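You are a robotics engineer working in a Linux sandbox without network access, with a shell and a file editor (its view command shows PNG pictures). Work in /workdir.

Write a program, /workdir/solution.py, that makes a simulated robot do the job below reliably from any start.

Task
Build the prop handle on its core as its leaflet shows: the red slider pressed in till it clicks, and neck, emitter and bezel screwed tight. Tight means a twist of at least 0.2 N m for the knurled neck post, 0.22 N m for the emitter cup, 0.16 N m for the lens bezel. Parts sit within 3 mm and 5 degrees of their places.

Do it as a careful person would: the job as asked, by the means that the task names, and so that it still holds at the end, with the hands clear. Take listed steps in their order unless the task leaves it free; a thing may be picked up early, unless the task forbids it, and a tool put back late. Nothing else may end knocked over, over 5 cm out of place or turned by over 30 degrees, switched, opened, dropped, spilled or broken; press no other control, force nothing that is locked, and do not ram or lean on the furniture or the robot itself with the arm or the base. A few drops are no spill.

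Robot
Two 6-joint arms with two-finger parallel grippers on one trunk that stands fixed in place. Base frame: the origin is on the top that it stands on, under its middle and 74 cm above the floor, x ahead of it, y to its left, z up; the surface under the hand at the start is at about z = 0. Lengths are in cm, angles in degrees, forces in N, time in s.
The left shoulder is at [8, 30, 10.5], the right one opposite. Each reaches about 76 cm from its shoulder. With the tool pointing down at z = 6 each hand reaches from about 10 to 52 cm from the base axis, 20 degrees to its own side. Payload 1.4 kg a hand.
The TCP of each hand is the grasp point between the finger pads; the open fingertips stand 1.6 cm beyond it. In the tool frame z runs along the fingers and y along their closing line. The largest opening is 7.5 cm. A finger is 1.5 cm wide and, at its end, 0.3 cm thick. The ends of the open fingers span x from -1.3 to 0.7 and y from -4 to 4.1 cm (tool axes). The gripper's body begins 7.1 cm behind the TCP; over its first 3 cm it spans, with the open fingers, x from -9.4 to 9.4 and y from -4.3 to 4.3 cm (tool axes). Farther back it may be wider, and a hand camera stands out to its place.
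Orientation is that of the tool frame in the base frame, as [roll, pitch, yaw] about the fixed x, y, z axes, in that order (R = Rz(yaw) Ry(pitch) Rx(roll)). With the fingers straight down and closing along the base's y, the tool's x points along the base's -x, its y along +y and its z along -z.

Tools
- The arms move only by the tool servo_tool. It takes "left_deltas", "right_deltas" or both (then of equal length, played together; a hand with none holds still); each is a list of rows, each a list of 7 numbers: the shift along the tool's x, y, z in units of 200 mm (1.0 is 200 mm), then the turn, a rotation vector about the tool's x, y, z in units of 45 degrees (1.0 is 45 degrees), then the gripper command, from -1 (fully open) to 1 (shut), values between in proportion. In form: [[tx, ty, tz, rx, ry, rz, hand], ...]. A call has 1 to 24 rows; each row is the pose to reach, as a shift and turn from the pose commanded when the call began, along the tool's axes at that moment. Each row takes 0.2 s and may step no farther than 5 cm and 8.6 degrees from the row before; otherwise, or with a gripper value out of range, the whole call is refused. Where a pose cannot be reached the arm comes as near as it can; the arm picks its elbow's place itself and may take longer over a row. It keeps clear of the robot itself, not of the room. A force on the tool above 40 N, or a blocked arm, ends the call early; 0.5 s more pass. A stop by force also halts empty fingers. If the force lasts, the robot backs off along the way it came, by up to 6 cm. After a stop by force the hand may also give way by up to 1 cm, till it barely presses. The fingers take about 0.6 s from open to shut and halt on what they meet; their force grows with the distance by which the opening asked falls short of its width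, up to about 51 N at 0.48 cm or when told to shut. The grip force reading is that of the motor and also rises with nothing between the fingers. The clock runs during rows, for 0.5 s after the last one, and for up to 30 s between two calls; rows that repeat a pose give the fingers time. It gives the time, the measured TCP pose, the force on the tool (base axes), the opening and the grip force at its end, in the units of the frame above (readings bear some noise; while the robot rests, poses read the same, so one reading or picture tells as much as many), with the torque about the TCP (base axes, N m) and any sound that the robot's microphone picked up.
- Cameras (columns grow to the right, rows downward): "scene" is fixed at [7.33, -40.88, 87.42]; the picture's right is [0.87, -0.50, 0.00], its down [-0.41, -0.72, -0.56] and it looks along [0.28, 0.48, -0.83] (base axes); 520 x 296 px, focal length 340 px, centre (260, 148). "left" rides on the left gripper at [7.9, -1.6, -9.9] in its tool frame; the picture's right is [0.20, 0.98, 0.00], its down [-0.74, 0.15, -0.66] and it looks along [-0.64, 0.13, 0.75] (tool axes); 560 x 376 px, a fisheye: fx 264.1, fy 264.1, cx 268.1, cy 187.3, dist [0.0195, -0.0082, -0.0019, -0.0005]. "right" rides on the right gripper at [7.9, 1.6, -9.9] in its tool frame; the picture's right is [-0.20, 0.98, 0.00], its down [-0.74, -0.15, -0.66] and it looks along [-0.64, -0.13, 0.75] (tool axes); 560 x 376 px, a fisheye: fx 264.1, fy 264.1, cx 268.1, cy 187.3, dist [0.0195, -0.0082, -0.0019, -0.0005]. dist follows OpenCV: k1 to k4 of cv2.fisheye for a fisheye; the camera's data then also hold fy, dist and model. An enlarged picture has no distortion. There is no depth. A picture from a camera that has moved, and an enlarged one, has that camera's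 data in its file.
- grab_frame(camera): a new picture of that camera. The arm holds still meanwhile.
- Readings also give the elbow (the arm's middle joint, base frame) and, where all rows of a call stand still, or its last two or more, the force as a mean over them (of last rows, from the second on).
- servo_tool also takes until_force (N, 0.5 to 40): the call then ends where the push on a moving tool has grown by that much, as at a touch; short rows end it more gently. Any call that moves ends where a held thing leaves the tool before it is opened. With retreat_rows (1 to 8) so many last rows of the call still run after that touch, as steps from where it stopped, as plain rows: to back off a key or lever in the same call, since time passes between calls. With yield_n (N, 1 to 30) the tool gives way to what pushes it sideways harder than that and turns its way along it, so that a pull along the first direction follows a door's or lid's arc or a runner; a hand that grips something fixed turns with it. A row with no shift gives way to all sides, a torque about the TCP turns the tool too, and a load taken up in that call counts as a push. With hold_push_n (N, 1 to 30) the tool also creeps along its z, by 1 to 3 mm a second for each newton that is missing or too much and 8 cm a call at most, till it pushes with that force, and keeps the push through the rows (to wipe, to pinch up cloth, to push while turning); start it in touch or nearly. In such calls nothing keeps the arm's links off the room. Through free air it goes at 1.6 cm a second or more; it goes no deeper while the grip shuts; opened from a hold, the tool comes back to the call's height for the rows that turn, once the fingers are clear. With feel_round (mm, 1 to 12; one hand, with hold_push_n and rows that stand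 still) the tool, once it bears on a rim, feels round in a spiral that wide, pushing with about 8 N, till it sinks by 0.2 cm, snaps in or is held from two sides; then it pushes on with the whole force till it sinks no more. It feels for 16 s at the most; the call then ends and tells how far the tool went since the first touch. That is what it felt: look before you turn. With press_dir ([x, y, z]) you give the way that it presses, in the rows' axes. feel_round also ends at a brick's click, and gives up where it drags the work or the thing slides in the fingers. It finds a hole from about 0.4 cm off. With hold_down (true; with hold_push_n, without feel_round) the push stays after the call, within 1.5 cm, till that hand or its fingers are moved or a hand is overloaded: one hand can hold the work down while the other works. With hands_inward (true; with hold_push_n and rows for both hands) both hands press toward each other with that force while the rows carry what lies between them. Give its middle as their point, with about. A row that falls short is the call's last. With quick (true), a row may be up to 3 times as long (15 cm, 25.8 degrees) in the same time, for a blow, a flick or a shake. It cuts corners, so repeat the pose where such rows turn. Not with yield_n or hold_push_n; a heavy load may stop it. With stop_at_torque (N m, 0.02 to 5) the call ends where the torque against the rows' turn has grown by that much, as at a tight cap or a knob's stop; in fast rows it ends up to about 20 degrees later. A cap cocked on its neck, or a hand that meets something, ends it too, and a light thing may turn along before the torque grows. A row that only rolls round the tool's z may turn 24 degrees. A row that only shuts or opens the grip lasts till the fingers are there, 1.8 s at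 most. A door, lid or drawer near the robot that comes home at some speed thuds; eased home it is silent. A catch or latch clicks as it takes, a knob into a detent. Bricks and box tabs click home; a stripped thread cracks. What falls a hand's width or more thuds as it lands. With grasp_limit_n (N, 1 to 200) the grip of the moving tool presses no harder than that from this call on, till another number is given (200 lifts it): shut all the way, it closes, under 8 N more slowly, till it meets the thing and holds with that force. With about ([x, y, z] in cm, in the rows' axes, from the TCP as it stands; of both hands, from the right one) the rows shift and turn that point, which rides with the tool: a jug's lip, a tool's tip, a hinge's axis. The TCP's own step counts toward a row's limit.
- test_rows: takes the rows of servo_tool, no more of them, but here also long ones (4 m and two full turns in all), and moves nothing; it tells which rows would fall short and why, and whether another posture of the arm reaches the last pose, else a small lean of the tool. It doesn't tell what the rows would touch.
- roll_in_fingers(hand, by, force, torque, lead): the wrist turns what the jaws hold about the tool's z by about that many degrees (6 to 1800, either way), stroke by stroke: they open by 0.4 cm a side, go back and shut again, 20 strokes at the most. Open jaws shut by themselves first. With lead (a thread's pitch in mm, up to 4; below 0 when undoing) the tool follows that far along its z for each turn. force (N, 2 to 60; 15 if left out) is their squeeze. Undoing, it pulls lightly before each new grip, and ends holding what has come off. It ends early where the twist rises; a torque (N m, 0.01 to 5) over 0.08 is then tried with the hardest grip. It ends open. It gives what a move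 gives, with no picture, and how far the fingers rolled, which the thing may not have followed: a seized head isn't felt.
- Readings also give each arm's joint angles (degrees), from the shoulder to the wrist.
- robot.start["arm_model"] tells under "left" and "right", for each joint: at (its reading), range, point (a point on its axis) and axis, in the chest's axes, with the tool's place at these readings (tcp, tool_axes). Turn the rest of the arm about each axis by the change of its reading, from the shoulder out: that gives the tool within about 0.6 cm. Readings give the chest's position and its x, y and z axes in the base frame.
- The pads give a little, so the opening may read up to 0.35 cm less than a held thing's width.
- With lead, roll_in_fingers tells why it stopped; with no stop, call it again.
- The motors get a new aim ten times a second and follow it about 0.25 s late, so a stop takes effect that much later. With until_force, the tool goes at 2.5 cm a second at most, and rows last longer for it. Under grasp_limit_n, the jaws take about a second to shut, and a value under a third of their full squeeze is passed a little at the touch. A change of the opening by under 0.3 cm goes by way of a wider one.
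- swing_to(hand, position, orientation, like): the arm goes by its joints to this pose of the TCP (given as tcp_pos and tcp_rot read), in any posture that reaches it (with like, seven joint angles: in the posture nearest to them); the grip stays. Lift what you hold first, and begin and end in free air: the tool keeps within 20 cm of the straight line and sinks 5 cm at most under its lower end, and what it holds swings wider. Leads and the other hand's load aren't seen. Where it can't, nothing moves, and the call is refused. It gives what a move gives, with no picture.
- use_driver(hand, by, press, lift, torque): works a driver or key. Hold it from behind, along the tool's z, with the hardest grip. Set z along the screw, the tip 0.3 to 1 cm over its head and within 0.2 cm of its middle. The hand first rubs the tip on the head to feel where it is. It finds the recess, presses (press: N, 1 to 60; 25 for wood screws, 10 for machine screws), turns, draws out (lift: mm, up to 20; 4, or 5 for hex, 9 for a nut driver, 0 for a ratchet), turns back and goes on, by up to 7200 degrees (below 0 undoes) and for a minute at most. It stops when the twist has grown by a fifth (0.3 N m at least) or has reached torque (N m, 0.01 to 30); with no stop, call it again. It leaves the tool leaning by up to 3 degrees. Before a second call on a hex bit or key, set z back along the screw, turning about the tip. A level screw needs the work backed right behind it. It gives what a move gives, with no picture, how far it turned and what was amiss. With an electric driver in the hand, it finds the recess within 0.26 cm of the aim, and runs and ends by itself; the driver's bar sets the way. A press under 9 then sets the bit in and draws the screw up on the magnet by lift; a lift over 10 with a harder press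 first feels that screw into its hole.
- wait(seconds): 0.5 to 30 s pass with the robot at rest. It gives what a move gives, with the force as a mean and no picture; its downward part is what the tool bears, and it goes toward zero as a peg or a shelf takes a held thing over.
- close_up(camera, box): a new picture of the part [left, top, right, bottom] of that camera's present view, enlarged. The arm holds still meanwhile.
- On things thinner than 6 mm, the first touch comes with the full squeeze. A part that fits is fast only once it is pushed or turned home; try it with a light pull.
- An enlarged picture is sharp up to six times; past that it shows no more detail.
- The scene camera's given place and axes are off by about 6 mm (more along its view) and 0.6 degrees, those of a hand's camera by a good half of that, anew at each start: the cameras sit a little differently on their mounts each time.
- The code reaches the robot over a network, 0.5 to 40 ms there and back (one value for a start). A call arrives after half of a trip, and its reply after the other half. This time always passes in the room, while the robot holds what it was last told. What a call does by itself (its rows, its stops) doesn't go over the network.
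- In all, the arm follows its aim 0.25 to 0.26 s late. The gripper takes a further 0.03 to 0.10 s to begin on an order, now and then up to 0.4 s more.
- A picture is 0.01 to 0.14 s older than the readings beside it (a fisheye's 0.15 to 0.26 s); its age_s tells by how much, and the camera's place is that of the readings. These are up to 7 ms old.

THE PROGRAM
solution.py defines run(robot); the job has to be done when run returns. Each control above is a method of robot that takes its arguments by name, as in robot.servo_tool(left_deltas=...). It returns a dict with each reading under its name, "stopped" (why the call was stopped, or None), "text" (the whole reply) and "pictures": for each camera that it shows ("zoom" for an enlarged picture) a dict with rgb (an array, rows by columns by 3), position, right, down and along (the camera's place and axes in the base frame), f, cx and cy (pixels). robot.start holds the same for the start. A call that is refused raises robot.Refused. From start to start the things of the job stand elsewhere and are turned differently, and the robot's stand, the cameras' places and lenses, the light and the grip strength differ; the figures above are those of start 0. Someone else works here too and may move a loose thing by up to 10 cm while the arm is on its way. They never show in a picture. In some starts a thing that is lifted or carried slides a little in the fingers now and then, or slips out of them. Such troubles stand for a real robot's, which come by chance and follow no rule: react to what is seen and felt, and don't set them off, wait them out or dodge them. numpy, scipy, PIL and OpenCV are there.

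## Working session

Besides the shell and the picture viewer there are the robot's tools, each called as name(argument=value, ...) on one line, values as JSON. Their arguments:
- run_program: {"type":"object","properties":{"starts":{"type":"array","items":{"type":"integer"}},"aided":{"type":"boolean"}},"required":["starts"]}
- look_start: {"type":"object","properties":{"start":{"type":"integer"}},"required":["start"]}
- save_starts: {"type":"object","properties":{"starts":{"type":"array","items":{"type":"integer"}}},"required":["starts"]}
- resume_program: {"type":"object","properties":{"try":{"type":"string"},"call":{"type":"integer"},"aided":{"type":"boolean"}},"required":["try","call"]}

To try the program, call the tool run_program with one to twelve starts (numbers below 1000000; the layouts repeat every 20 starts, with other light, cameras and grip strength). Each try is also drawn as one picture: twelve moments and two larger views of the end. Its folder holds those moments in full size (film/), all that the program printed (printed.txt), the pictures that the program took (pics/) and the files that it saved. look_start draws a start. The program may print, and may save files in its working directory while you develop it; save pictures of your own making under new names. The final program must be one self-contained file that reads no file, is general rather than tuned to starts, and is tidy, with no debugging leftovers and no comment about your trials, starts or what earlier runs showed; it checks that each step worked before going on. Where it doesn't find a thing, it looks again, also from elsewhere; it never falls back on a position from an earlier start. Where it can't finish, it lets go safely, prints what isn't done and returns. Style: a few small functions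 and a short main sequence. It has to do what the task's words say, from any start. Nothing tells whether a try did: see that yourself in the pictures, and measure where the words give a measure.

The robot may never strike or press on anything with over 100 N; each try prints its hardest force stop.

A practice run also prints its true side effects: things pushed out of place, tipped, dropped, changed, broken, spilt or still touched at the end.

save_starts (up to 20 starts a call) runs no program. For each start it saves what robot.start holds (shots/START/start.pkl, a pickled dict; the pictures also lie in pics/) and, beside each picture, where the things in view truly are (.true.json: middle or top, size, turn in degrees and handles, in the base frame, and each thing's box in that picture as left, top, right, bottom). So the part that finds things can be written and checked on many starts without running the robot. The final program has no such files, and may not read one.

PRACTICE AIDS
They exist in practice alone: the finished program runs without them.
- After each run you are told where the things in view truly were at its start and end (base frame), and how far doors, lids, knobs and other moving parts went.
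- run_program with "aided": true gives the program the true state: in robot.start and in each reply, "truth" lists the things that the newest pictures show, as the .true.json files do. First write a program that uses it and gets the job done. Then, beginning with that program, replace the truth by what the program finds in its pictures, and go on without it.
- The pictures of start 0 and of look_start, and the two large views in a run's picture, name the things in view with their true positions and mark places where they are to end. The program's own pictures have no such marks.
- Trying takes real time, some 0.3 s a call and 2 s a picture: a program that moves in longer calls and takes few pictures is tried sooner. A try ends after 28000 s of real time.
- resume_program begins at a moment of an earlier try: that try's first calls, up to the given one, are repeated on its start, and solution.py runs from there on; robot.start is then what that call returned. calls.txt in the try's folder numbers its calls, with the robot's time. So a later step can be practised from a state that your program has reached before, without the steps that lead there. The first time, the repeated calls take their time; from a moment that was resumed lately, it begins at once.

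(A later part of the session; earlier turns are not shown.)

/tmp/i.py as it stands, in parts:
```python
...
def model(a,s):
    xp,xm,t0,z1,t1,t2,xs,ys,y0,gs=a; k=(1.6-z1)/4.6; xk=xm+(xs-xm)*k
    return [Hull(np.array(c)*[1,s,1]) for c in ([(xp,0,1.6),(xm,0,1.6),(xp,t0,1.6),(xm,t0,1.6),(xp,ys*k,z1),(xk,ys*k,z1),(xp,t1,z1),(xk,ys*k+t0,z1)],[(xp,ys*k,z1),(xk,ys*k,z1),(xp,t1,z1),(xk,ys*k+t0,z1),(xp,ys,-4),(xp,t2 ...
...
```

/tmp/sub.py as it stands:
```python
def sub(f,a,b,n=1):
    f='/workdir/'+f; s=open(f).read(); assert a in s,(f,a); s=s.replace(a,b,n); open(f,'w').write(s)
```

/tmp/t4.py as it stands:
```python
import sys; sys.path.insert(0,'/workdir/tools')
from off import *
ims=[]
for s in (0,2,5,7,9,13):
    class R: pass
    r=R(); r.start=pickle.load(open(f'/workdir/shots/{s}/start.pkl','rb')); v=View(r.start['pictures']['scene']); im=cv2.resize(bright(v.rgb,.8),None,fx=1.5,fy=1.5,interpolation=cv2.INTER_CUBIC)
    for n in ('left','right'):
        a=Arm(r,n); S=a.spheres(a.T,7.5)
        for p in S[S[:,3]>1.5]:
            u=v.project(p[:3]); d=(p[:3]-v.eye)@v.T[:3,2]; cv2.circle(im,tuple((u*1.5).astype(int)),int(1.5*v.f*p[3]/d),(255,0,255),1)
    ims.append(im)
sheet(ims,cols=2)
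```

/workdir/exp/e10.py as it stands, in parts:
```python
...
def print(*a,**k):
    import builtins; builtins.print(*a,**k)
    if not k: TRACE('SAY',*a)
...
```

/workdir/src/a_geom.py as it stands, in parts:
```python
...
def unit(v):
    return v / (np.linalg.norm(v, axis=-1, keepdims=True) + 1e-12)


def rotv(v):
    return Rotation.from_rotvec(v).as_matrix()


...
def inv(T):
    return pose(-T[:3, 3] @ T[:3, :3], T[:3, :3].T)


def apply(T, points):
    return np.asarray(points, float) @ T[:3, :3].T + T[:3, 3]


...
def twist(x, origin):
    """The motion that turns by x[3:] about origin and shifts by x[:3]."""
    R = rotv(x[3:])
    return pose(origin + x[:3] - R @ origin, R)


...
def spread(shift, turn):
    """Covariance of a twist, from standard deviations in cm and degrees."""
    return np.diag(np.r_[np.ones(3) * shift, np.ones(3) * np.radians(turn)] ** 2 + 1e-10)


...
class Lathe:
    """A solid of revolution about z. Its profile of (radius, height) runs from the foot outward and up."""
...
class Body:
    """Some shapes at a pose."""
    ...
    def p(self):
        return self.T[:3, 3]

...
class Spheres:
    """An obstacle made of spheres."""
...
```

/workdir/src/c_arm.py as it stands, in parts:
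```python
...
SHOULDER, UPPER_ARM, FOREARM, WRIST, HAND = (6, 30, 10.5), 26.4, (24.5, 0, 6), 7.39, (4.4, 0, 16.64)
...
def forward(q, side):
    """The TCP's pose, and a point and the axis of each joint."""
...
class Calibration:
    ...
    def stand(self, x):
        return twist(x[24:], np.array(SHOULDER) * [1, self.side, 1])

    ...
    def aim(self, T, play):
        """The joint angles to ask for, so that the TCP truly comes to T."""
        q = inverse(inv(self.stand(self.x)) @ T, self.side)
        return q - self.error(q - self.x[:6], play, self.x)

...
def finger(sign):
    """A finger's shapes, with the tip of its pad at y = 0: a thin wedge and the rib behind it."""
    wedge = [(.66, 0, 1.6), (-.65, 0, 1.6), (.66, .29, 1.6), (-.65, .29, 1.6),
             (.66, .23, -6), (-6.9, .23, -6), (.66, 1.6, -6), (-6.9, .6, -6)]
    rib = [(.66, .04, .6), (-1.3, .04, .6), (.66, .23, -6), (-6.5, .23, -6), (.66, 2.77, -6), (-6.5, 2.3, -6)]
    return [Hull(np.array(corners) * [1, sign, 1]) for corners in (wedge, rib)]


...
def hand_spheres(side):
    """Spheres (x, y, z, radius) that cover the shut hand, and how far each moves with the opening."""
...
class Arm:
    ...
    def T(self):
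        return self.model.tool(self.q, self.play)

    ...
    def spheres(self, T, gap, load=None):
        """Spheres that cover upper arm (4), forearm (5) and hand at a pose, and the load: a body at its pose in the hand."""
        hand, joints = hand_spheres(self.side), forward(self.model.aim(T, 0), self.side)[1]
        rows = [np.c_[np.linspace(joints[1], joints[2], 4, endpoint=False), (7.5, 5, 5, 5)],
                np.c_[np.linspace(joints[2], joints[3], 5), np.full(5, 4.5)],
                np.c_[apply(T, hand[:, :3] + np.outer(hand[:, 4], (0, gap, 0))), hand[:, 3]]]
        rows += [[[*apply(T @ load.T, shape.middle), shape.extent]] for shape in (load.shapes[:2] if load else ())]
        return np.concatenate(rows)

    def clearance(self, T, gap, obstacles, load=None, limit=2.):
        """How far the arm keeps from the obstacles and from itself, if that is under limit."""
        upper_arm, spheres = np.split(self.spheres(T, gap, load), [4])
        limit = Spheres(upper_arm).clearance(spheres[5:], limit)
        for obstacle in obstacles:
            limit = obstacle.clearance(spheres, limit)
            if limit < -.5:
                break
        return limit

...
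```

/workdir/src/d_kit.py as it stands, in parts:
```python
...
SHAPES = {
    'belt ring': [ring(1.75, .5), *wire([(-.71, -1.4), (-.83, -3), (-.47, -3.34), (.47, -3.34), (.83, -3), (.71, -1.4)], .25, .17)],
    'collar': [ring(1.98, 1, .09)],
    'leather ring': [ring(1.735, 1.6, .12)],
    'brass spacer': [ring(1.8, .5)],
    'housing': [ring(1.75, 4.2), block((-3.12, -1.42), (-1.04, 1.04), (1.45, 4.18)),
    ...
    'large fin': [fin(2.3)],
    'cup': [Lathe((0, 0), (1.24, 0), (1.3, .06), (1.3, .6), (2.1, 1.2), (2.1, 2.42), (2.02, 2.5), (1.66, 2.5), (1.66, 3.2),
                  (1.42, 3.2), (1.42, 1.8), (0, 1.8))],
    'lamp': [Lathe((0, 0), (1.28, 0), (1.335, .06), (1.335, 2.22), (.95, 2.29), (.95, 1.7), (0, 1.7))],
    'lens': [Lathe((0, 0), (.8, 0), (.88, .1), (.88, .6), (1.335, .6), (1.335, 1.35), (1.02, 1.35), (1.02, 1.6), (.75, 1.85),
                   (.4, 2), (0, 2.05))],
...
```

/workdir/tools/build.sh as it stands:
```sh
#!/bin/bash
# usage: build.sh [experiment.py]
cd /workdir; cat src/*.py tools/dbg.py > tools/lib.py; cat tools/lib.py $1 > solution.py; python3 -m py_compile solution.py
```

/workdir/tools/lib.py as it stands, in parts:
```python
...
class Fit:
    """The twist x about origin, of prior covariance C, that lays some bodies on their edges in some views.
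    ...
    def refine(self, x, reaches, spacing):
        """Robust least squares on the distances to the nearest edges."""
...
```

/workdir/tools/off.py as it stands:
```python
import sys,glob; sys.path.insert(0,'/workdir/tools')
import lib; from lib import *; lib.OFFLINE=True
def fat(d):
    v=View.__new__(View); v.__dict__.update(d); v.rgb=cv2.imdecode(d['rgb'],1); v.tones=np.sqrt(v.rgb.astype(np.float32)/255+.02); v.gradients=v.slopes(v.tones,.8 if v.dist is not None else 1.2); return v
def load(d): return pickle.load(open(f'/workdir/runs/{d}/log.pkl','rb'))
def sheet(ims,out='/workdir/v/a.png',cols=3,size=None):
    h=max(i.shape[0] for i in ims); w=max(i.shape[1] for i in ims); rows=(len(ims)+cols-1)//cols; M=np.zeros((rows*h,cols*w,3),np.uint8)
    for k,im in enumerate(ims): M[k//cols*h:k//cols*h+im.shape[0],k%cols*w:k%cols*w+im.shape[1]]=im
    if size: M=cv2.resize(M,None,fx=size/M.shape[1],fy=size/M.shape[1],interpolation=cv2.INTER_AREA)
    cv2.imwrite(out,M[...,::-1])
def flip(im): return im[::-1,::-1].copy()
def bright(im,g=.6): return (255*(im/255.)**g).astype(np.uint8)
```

View /workdir/v/a.png

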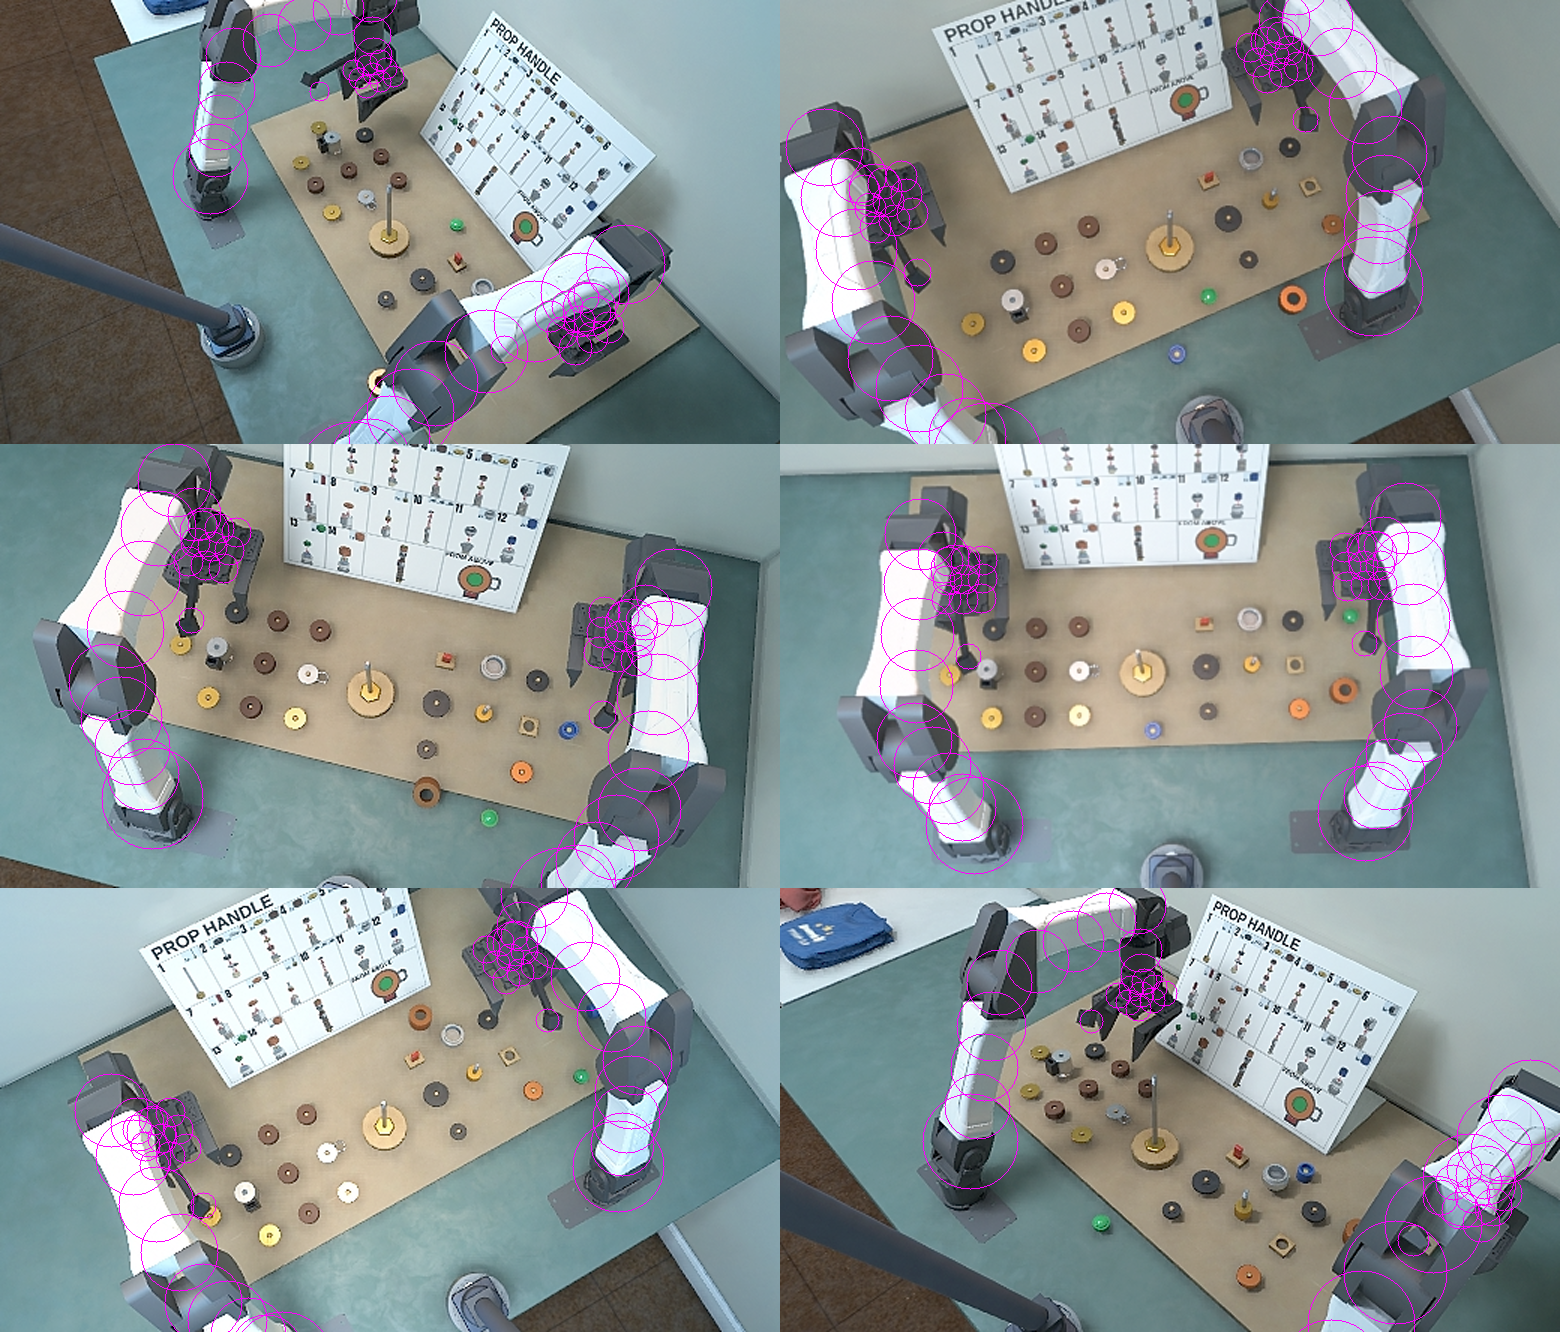

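```bash
cd /workdir && python3 - <<'E'
import sys; sys.path.insert(0,'/tmp')
from sub import sub
sub('src/c_arm.py','''        """Spheres that cover upper arm (4), forearm (5) and hand at a pose, and the load: a body at its pose in the hand."""
        hand, joints = hand_spheres(self.side), forward(self.model.aim(T, 0), self.side)[1]
        rows = [np.c_[np.linspace(joints[1], joints[2], 4, endpoint=False), (7.5, 5, 5, 5)],
                np.c_[np.linspace(joints[2], joints[3], 5), np.full(5, 4.5)],
''','''        """Spheres that cover upper arm (5), forearm (6), wrist and hand at a pose, and the load: a body at its pose in the hand."""
        hand, (_, joints, axes) = hand_spheres(self.side), forward(self.model.aim(T, 0), self.side)
        shoulder, elbow, knuckle, wrist = apply(self.model.stand(self.model.x), joints[1:5])
        corner = knuckle + rotv(axes[1] * np.arctan2(FOREARM[2], FOREARM[0])) @ unit(elbow - knuckle) * FOREARM[0]
        rows = [np.c_[np.linspace(shoulder, elbow, 5), (7.5, 5, 5, 5, 5.5)],
                np.c_[np.linspace(corner, knuckle, 6), (5.5, 4.5, 4.5, 4.5, 4.5, 4.5)],
                np.c_[np.linspace(knuckle, wrist, 3)[1:] + np.outer((4.5, 6), axes[4] * self.side), (3.6, 4)],
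''')
sub('src/c_arm.py','''np.split(self.spheres(T, gap, load), [4])
        limit = Spheres(upper_arm).clearance(spheres[5:], limit)''','''np.split(self.spheres(T, gap, load), [4])
        limit = Spheres(upper_arm).clearance(spheres[7:], limit)''')
E
export OMP_NUM_THREADS=1 OPENBLAS_NUM_THREADS=1; tools/build.sh exp/e10.py; sed -i 's/for s in (0,2,5,7,9,13)/for s in (0,7,13,14)/; s/S\[:,3\]>1.5/S[:,3]>3/' /tmp/t4.py; python3 /tmp/t4.py
cat > tools/opt.py <<'E'
import sys; sys.path.insert(0,'/workdir/tools')
from off import *
import re
name=sys.argv[1]
def cup(r1,c1,z1,r2,z2,z3,r3,z4,r4,z5,r5): return [Lathe((0,0),(r1-c1,0),(r1,c1),(r1,z1),(r2,z2),(r2,z3),(r3,z4),(r4,z4),(r4,z5),(r5,z5),(r5,1.8),(0,1.8))]
def lamp(r,c,z1,ri,z2): return [Lathe((0,0),(r-c,0),(r,c),(r,z1),(ri,z2),(ri,1.7),(0,1.7))]
def lens(r0,c,z0,r1,z1,r2,z2,r3,z3,top): return [Lathe((0,0),(r0-c,0),(r0,c),(r0,z0),(r1,z0),(r1,z1),(r2,z1),(r2,z2),(.75*r2,r3),(.4*r2,z3),(0,top))]
def bezel(r,c,z1,r1,top,ri,zi): return [Lathe((1.75,0),(r-c,0),(r,c),(r,z1),(r1,top),(ri,top),(ri,zi),(1.75,zi),(1.75,0))]
P={'cup':([1.3,.06,.6,2.1,1.2,2.42,2.02,2.5,1.66,3.2,1.42],()),'lamp':([1.335,.06,2.22,.95,2.29],()),'lens':([.88,.09,.6,1.335,1.35,1.02,1.6,1.85,2,2.05],()),'bezel':([2.14,.08,2.62,2.07,2.7,1.1,2.3],())}
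make=globals()[name]; p=np.array(P[name][0]); data=[]
def B(l): return [Body(n,finger(1 if 0 else s) if n=='finger' else SHAPES[n],T) for (n,T),s in zip(l,[-1,1]*99)]
for f in sorted(glob.glob('/workdir/runs/03[1-9]_*/fits/*.pkl')):
    d=pickle.load(open(f,'rb')); ns=[n for n,_ in d['bodies']]
    if name in ns and d['views'][0]['dist'] is None and d['score']>.25 and (len(ns)==1 or name in ns[-2:]):
        M=twist(d['x'],d['origin']); bs=[Body(n,SHAPES[n],M@T) for n,T in d['bodies']]
        data.append((d['views'][0],[b for b in bs if b.name==name][0].T,B(d['blockers'])+[b for b in bs[-3:] if b.name!=name]))
rng=np.random.default_rng(0); data=[data[i] for i in rng.permutation(len(data))[:26]]; data=[[fat(v),T,[b for b in bl if b.name=='finger' or abs(b.p[2]-T[2,3])<5]] for v,T,bl in data]
def score(p,keep=False):
    sh=make(*p); out=[]
    for e in data:
        f=Fit.__new__(Fit); b=Body(name,sh,e[1]); f.views,f.bodies,f.origin,f.blockers=[e[0]],[b],b.middle,e[2]; f.stiffness=np.linalg.inv(spread(.1,1.5))
        x,_,s,n=f.refine(np.zeros(6),(4,2.5),4); out.append(s)
        if keep: e[1]=twist(x,f.origin)@e[1]
    return np.mean(out) if not keep else np.array(out)
print(len(data),score(p,True).round(2)); best=score(p)
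for step in (.04,.02,.01):
    for i in range(len(p)):
        for sg in (1,-1):
            ok=False
            while True:
                q=p.copy(); q[i]+=sg*step; s=score(q) if q[i]>.015 else 0
                if s>best+.002: p,best,ok=q,s,True
                else: break
            if ok: break
    score(p,True); best=score(p); print(step,round(best,3),p.round(3).tolist(),flush=True)
print(score(p,True).round(2))
E
(python3 tools/opt.py cup > /tmp/o1.txt &  python3 tools/opt.py lamp > /tmp/o2.txt; python3 tools/opt.py lens > /tmp/o3.txt; wait); cat /tmp/o[123].txt
```

```text
26 [0.34 0.41 0.34 0.34 0.38 0.44 0.32 0.38 0.38 0.3  0.29 0.33 0.34 0.29 0.4  0.33 0.43 0.34 0.29 0.38 0.31 0.38 0.45 0.43 0.27 0.3 ]
0.04 0.599 [1.3, 0.06, 0.6, 2.06, 1.28, 2.42, 2.02, 2.58, 1.66, 3.16, 1.42]
0.02 0.658 [1.28, 0.06, 0.6, 2.06, 1.28, 2.42, 2.0, 2.56, 1.66, 3.16, 1.42]
0.01 0.692 [1.28, 0.06, 0.6, 2.06, 1.28, 2.42, 2.01, 2.57, 1.66, 3.16, 1.42]
[0.84 0.37 0.77 0.54 0.85 0.59 0.69 0.85 0.84 0.75 0.71 0.76 0.75 0.5  0.64 0.78 0.43 0.77 0.74 0.47 0.69 0.77 0.81 0.54 0.75 0.76]
26 [0.67 0.57 0.61 0.69 0.6  0.69 0.55 0.69 0.5  0.74 0.65 0.65 0.54 0.6  0.62 0.5  0.67 0.6  0.68 0.64 0.66 0.61 0.68 0.69 0.59 0.59]
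0.04 0.684 [1.335, 0.1, 2.22, 0.95, 2.29]
0.02 0.687 [1.335, 0.1, 2.22, 0.93, 2.29]
0.01 0.699 [1.345, 0.1, 2.22, 0.94, 2.29]
[0.8  0.65 0.65 0.69 0.63 0.84 0.86 0.66 0.52 0.72 0.81 0.67 0.52 0.6  0.67 0.49 0.86 0.85 0.69 0.72 0.83 0.62 0.84 0.67 0.72 0.59]
23 [0.43 0.7  0.46 0.8  0.72 0.46 0.4  0.57 0.39 0.52 0.71 0.72 0.48 0.44 0.45 0.36 0.7  0.45 0.36 0.47 0.   0.43 0.37]
0.04 0.549 [0.88, 0.05, 0.6, 1.335, 1.35, 1.02, 1.64, 1.85, 2.0, 2.05]
0.02 0.558 [0.88, 0.03, 0.6, 1.335, 1.35, 1.02, 1.66, 1.85, 2.0, 2.05]
0.01 0.59 [0.88, 0.02, 0.61, 1.325, 1.35, 1.02, 1.66, 1.86, 2.0, 2.05]
[0.5  0.77 0.59 0.8  0.71 0.5  0.47 0.59 0.47 0.71 0.79 0.8  0.64 0.62 0.5  0.65 0.77 0.59 0.48 0.51 0.   0.7  0.43]
```

View /workdir/v/a.png

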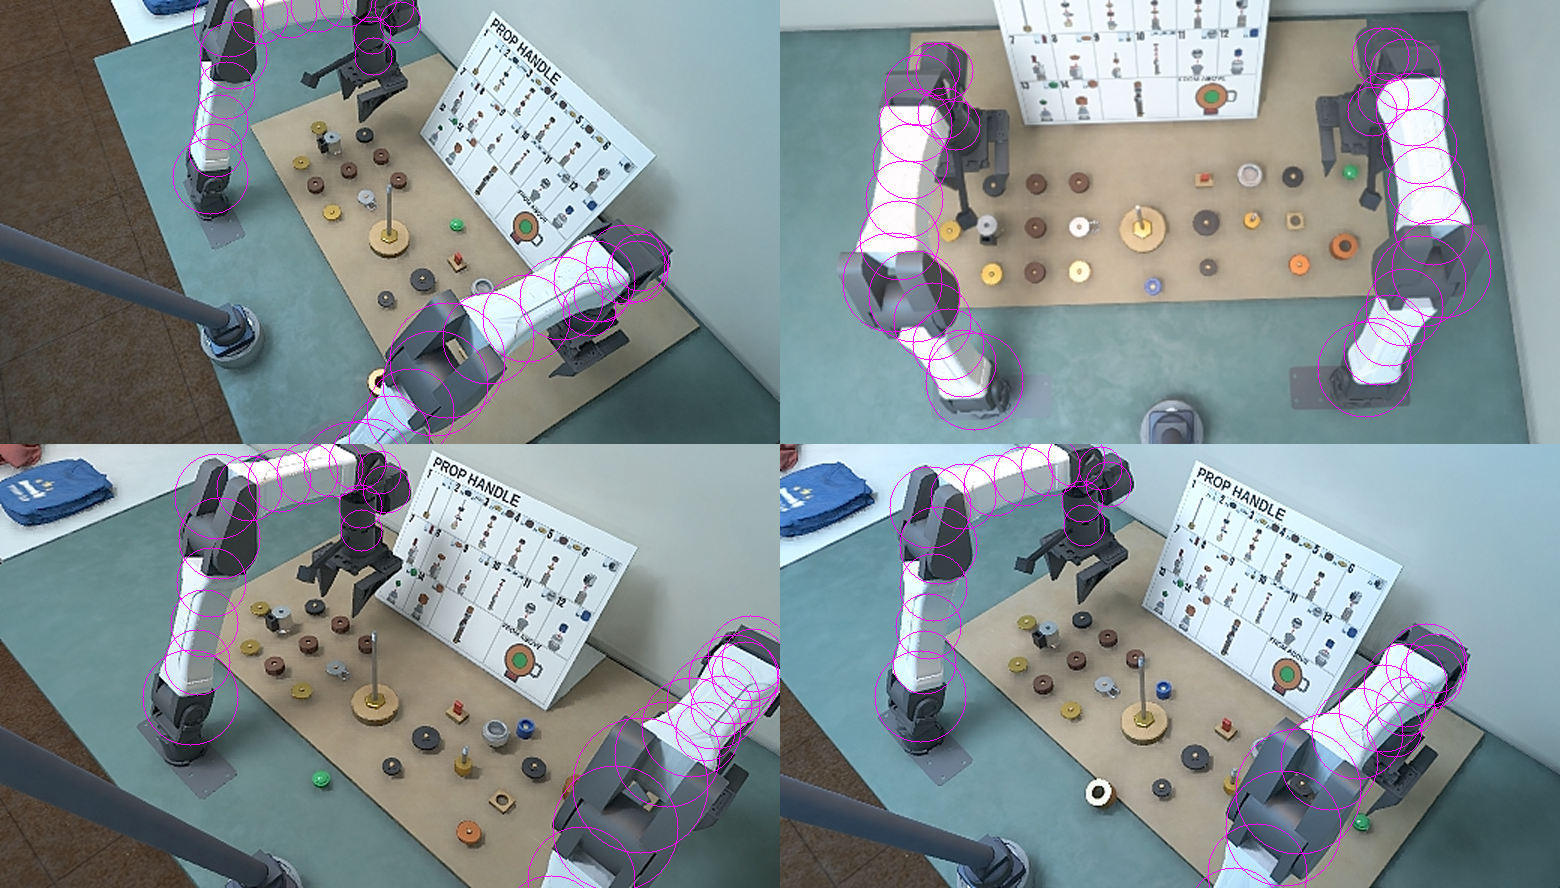

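```bash
cd /workdir && python3 - <<'E'
import sys; sys.path.insert(0,'/tmp')
from sub import sub
sub('src/d_kit.py','''(0, 0), (1.24, 0), (1.3, .06), (1.3, .6), (2.1, 1.2), (2.1, 2.42), (2.02, 2.5), (1.66, 2.5), (1.66, 3.2),
                  (1.42, 3.2),''','''(0, 0), (1.22, 0), (1.28, .06), (1.28, .6), (2.06, 1.28), (2.06, 2.42), (2.01, 2.57), (1.66, 2.57),
                  (1.66, 3.16), (1.42, 3.16),''')
sub('src/d_kit.py',"(1.28, 0), (1.335, .06), (1.335, 2.22), (.95, 2.29), (.95, 1.7)","(1.245, 0), (1.345, .1), (1.345, 2.22), (.94, 2.29), (.94, 1.7)")
sub('src/d_kit.py',"(.8, 0), (.88, .1), (.88, .6), (1.335, .6), (1.335, 1.35), (1.02, 1.35), (1.02, 1.6), (.75, 1.85),","(.86, 0), (.88, .02), (.88, .61), (1.325, .61), (1.325, 1.35), (1.02, 1.35), (1.02, 1.66), (.76, 1.86),")
E
cat > tools/show.py <<'E'
import sys,re; sys.path.insert(0,'/workdir/tools')
from off import *
d=sys.argv[1]; ims=[]
for n in sys.argv[2:]:
    dd,n=(n.split(':') if ':' in n else (d,n)); ims.append(cv2.resize(cv2.imread(f'/workdir/runs/{dd}/fits/{int(n):03d}.jpg')[...,::-1],(400,400),interpolation=cv2.INTER_AREA))
sheet(ims,cols=4)
E
for s in 49 53; do awk '/MOUNT belt/{f=1} /MOUNT collar/{f=0} f' runs/031_start$s/trace.txt | grep -E "fit .* belt|MEASURE|DOWN|SEAT|PICK" | cut -c1-180; done;  awk '/^\[378\]/{f=1} /^\[403\]/{f=0} f' runs/031_start46/trace.txt | grep -E "fit " | cut -c1-110
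```

```text
[48] PICK belt ring left [34.03  9.8   2.25] tilt 0 heading -54 slant 40 lean 40
[51] fit 26 belt ring s=0.70 x=[-0.04  0.05  0.03] [ 0.04 -0.16 -0.01] cpu 0.2
[62] fit 28 belt ring s=0.60 x=[-0.06 -0.06  0.11] [-1.12  1.53 -0.08] cpu 0.2
[63] fit 30 belt ring s=0.57 x=[-0.01  0.13  0.01] [-0.53  0.11 -0.01] cpu 0.1
[63] MEASURE belt ring seen 2 change [-0.13  0.01  0.14] [-1.11  1.21 -0.09] at [-0.13  0.   19.86] tilt 1.8 ([33.4, -1.9, 20.1], -90.0, 2)
[67] fit 32 belt ring s=0.63 x=[ 0.08 -0.01  0.04] [-0.03  0.34  0.08] cpu 0.2
[68] fit 34 belt ring s=0.55 x=[ 0.14  0.03 -0.06] [-0.54  0.42 -0.55] cpu 0.2
[68] MEASURE belt ring seen 2 change [0.06 0.01 0.04] [-0.15  0.3  -0.27] at [ 0.04  0.05 19.4 ] tilt 0.5 ([33.6, -1.8, 19.6], -90.0, 0)
[74] fit 36 belt ring s=0.60 x=[ 0.01 -0.05  0.05] [ 0.13 -0.07  0.53] cpu 0.1
[75] fit 38 belt ring s=0.51 x=[ 0.08  0.05 -0.1 ] [-0.1  -0.5  -0.16] cpu 0.2
[75] MEASURE belt ring seen 2 change [-0.   -0.05  0.03] [ 0.05 -0.27  0.43] at [-0.08  0.03 18.27] tilt 0.6 ([33.4, -1.8, 18.5], -89.0, 1)
[81] DOWN belt ring [-0.06 -0.07  6.69] (np.float64(15.450000000000001), np.float64(6.650000000000026), 0.3)
[84] fit 40 belt ring s=0.67 x=[-0.06  0.02  0.01] [-0.06 -0.21 -2.91] cpu 0.2
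[84] SEAT belt ring -2.9 ([33.5, -1.9, 3.9], -84.0, 0)
[48] PICK belt ring left [33.92 24.88  2.25] tilt 0 heading -54 slant 40 lean 40
[52] fit 24 belt ring s=0.64 x=[-0.08  0.06  0.02] [ 0.12 -0.19 -0.13] cpu 0.3
[64] fit 26 belt ring s=0.62 x=[ 0.02 -0.01  0.16] [-0.07 -0.23 -0.19] cpu 0.2
[65] fit 28 belt ring s=0.50 x=[ 0.1   0.1  -0.02] [-0.24 -0.14  0.6 ] cpu 0.2
[65] MEASURE belt ring seen 2 change [-0.    0.02  0.17] [-0.19 -0.27  0.19] at [-0.13  0.09 19.76] tilt 0.1 ([33.4, 13.2, 20.0], -90.0, 0)
[71] fit 30 belt ring s=0.62 x=[ 0.03 -0.08 -0.03] [ 0.13 -0.   -0.26] cpu 0.1
[72] fit 32 belt ring s=0.50 x=[ 0.11  0.06 -0.03] [-0.35 -0.01  0.22] cpu 0.2
[72] MEASURE belt ring seen 2 change [-0.01 -0.03 -0.01] [-0.05 -0.   -0.11] at [-0.01 -0.03 19.36] tilt 0.1 ([33.5, 13.1, 19.6], -90.0, 0)
[78] fit 34 belt ring s=0.58 x=[ 0.08 -0.17  0.03] [ 0.1  -0.08 -0.31] cpu 0.2
[79] fit 36 belt ring s=0.55 x=[ 0.03  0.06 -0.02] [-0.28 -0.19  0.39] cpu 0.1
[79] MEASURE belt ring seen 2 change [ 0.02 -0.09  0.05] [-0.05 -0.15 -0.06] at [-0.08 -0.01 18.23] tilt 0.2 ([33.4, 13.1, 18.5], -89.0, 0)
[85] fit 38 belt ring s=0.59 x=[ 0.09  0.01 -0.12] [ 0.25  0.06 -0.21] cpu 0.2
[86] fit 40 belt ring s=0.54 x=[ 0.2   0.13 -0.02] [-0.7  -0.53  0.42] cpu 0.2
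[86] MEASURE belt ring seen 2 change [ 0.05  0.07 -0.07] [-0.11 -0.19  0.03] at [-0.01  0.07 18.11] tilt 0.2 ([33.5, 13.2, 18.4], -89.0, 1)
[92] DOWN belt ring [-0.12 -0.02  6.88] (np.float64(15.450000000000001), np.float64(6.650000000000026), 0.3)
[95] fit 42 belt ring s=0.74 x=[-0.02  0.07  0.01] [ 0.06 -0.22  2.74] cpu 0.2
[95] SEAT belt ring 2.7 ([33.5, 13.2, 3.9], -88.0, 0)
[381] fit 157 11 bodies s=0.70 x=[ 0.05  0.11 -0.02] [ 0.17  0.07 -0.48] cpu 0.3
[381] fit 158 slider s=0.63 x=[ 0.3  -0.02 -0.09] [-0.45  6.36 -0.33] cpu 0.1
[382] fit 159 11 bodies s=0.53 x=[0.06 0.03 0.07] [-0.02  0.07  0.  ] cpu 0.4
[382] fit 160 slider s=0.18 x=[-0.06  0.03  0.04] [ 0.01 -0.27  0.  ] cpu 0.1
[388] fit 161 11 bodies s=0.69 x=[0.06 0.08 0.02] [ 0.12 -0.02 -0.46] cpu 0.4
[388] fit 162 slider s=0.73 x=[ 0.11  0.03 -0.08] [1.02 1.69 4.36] cpu 0.1
[389] fit 163 11 bodies s=0.52 x=[0.04 0.01 0.05] [-0.01  0.02  0.  ] cpu 0.3
[389] fit 164 slider s=0.22 x=[-0.04 -0.06 -0.01] [ 0.   -0.76  0.05] cpu 0.1
[394] fit 165 11 bodies s=0.58 x=[ 0.04  0.01 -0.01] [ 0.19 -0.1  -0.25] cpu 0.4
[394] fit 166 slider s=0.71 x=[ 0.28 -0.04 -0.03] [-0.18 -2.12 -4.09] cpu 0.1
[395] fit 167 11 bodies s=0.55 x=[0.05 0.01 0.06] [-0.01  0.09  0.  ] cpu 0.4
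[395] fit 168 slider s=0.22 x=[-0.2   0.07  0.08] [-0.07  0.01  0.09] cpu 0.1
[401] fit 169 11 bodies s=0.67 x=[ 0.07  0.07 -0.04] [ 0.1  -0.08 -0.39] cpu 0.3
[401] fit 170 slider s=0.74 x=[-0.21 -0.02  0.  ] [-0.16 -8.44 -0.24] cpu 0.1
[402] fit 171 11 bodies s=0.54 x=[0.05 0.01 0.05] [-0.01  0.05 -0.02] cpu 0.3
[402] fit 172 slider s=0.45 x=[-0.41 -0.03  0.09] [-0.4  -0.03  0.21] cpu 0.1
```

```bash
cd /workdir && grep -B1 "SEAT belt" runs/028_start*/trace.txt runs/031*/trace.txt | grep -v "^--" | sed 's/runs.//; s/.trace.txt//' | awk '/fit/{n=$3; s=$6} /SEAT/{print $1,n,s,$5,$(NF-1)}' | tr '\n' ';'; python3 tools/show.py 031_start49 40 031_start53:42 031_start46:158 031_start46:160 031_start46:162 031_start46:164 031_start46:170 031_start46:172
```

```text
028_start20:[72] 32 s=0.82 -0.4 -91.0,;028_start21:[97] 46 s=0.82 -1.3 -91.0,;028_start23:[99] 45 s=0.82 0.7 -89.0,;028_start24:[109] 45 s=0.74 1.5 -90.0,;028_start25:[120] 49 s=0.77 1.4 -91.0,;028_start26:[101] 41 s=0.81 0.6 -90.0,;028_start27:[96] 41 s=0.82 0.8 -89.0,;028_start28:[95] 41 s=0.81 -1.4 -91.0,;028_start30:[61] 28 s=0.82 0.3 -90.0,;028_start31:[76] 34 s=0.79 0.4 -90.0,;028_start32:[75] 33 s=0.76 1.0 -89.0,;028_start35:[97] 41 s=0.70 -1.5 -88.0,;031_start44:[68] 32 s=0.79 -1.0 -91.0,;031_start46:[83] 38 s=0.79 0.8 -90.0,;031_start49:[84] 40 s=0.67 -2.9 -84.0,;031_start53:[95] 42 s=0.74 2.7 -88.0,;
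```

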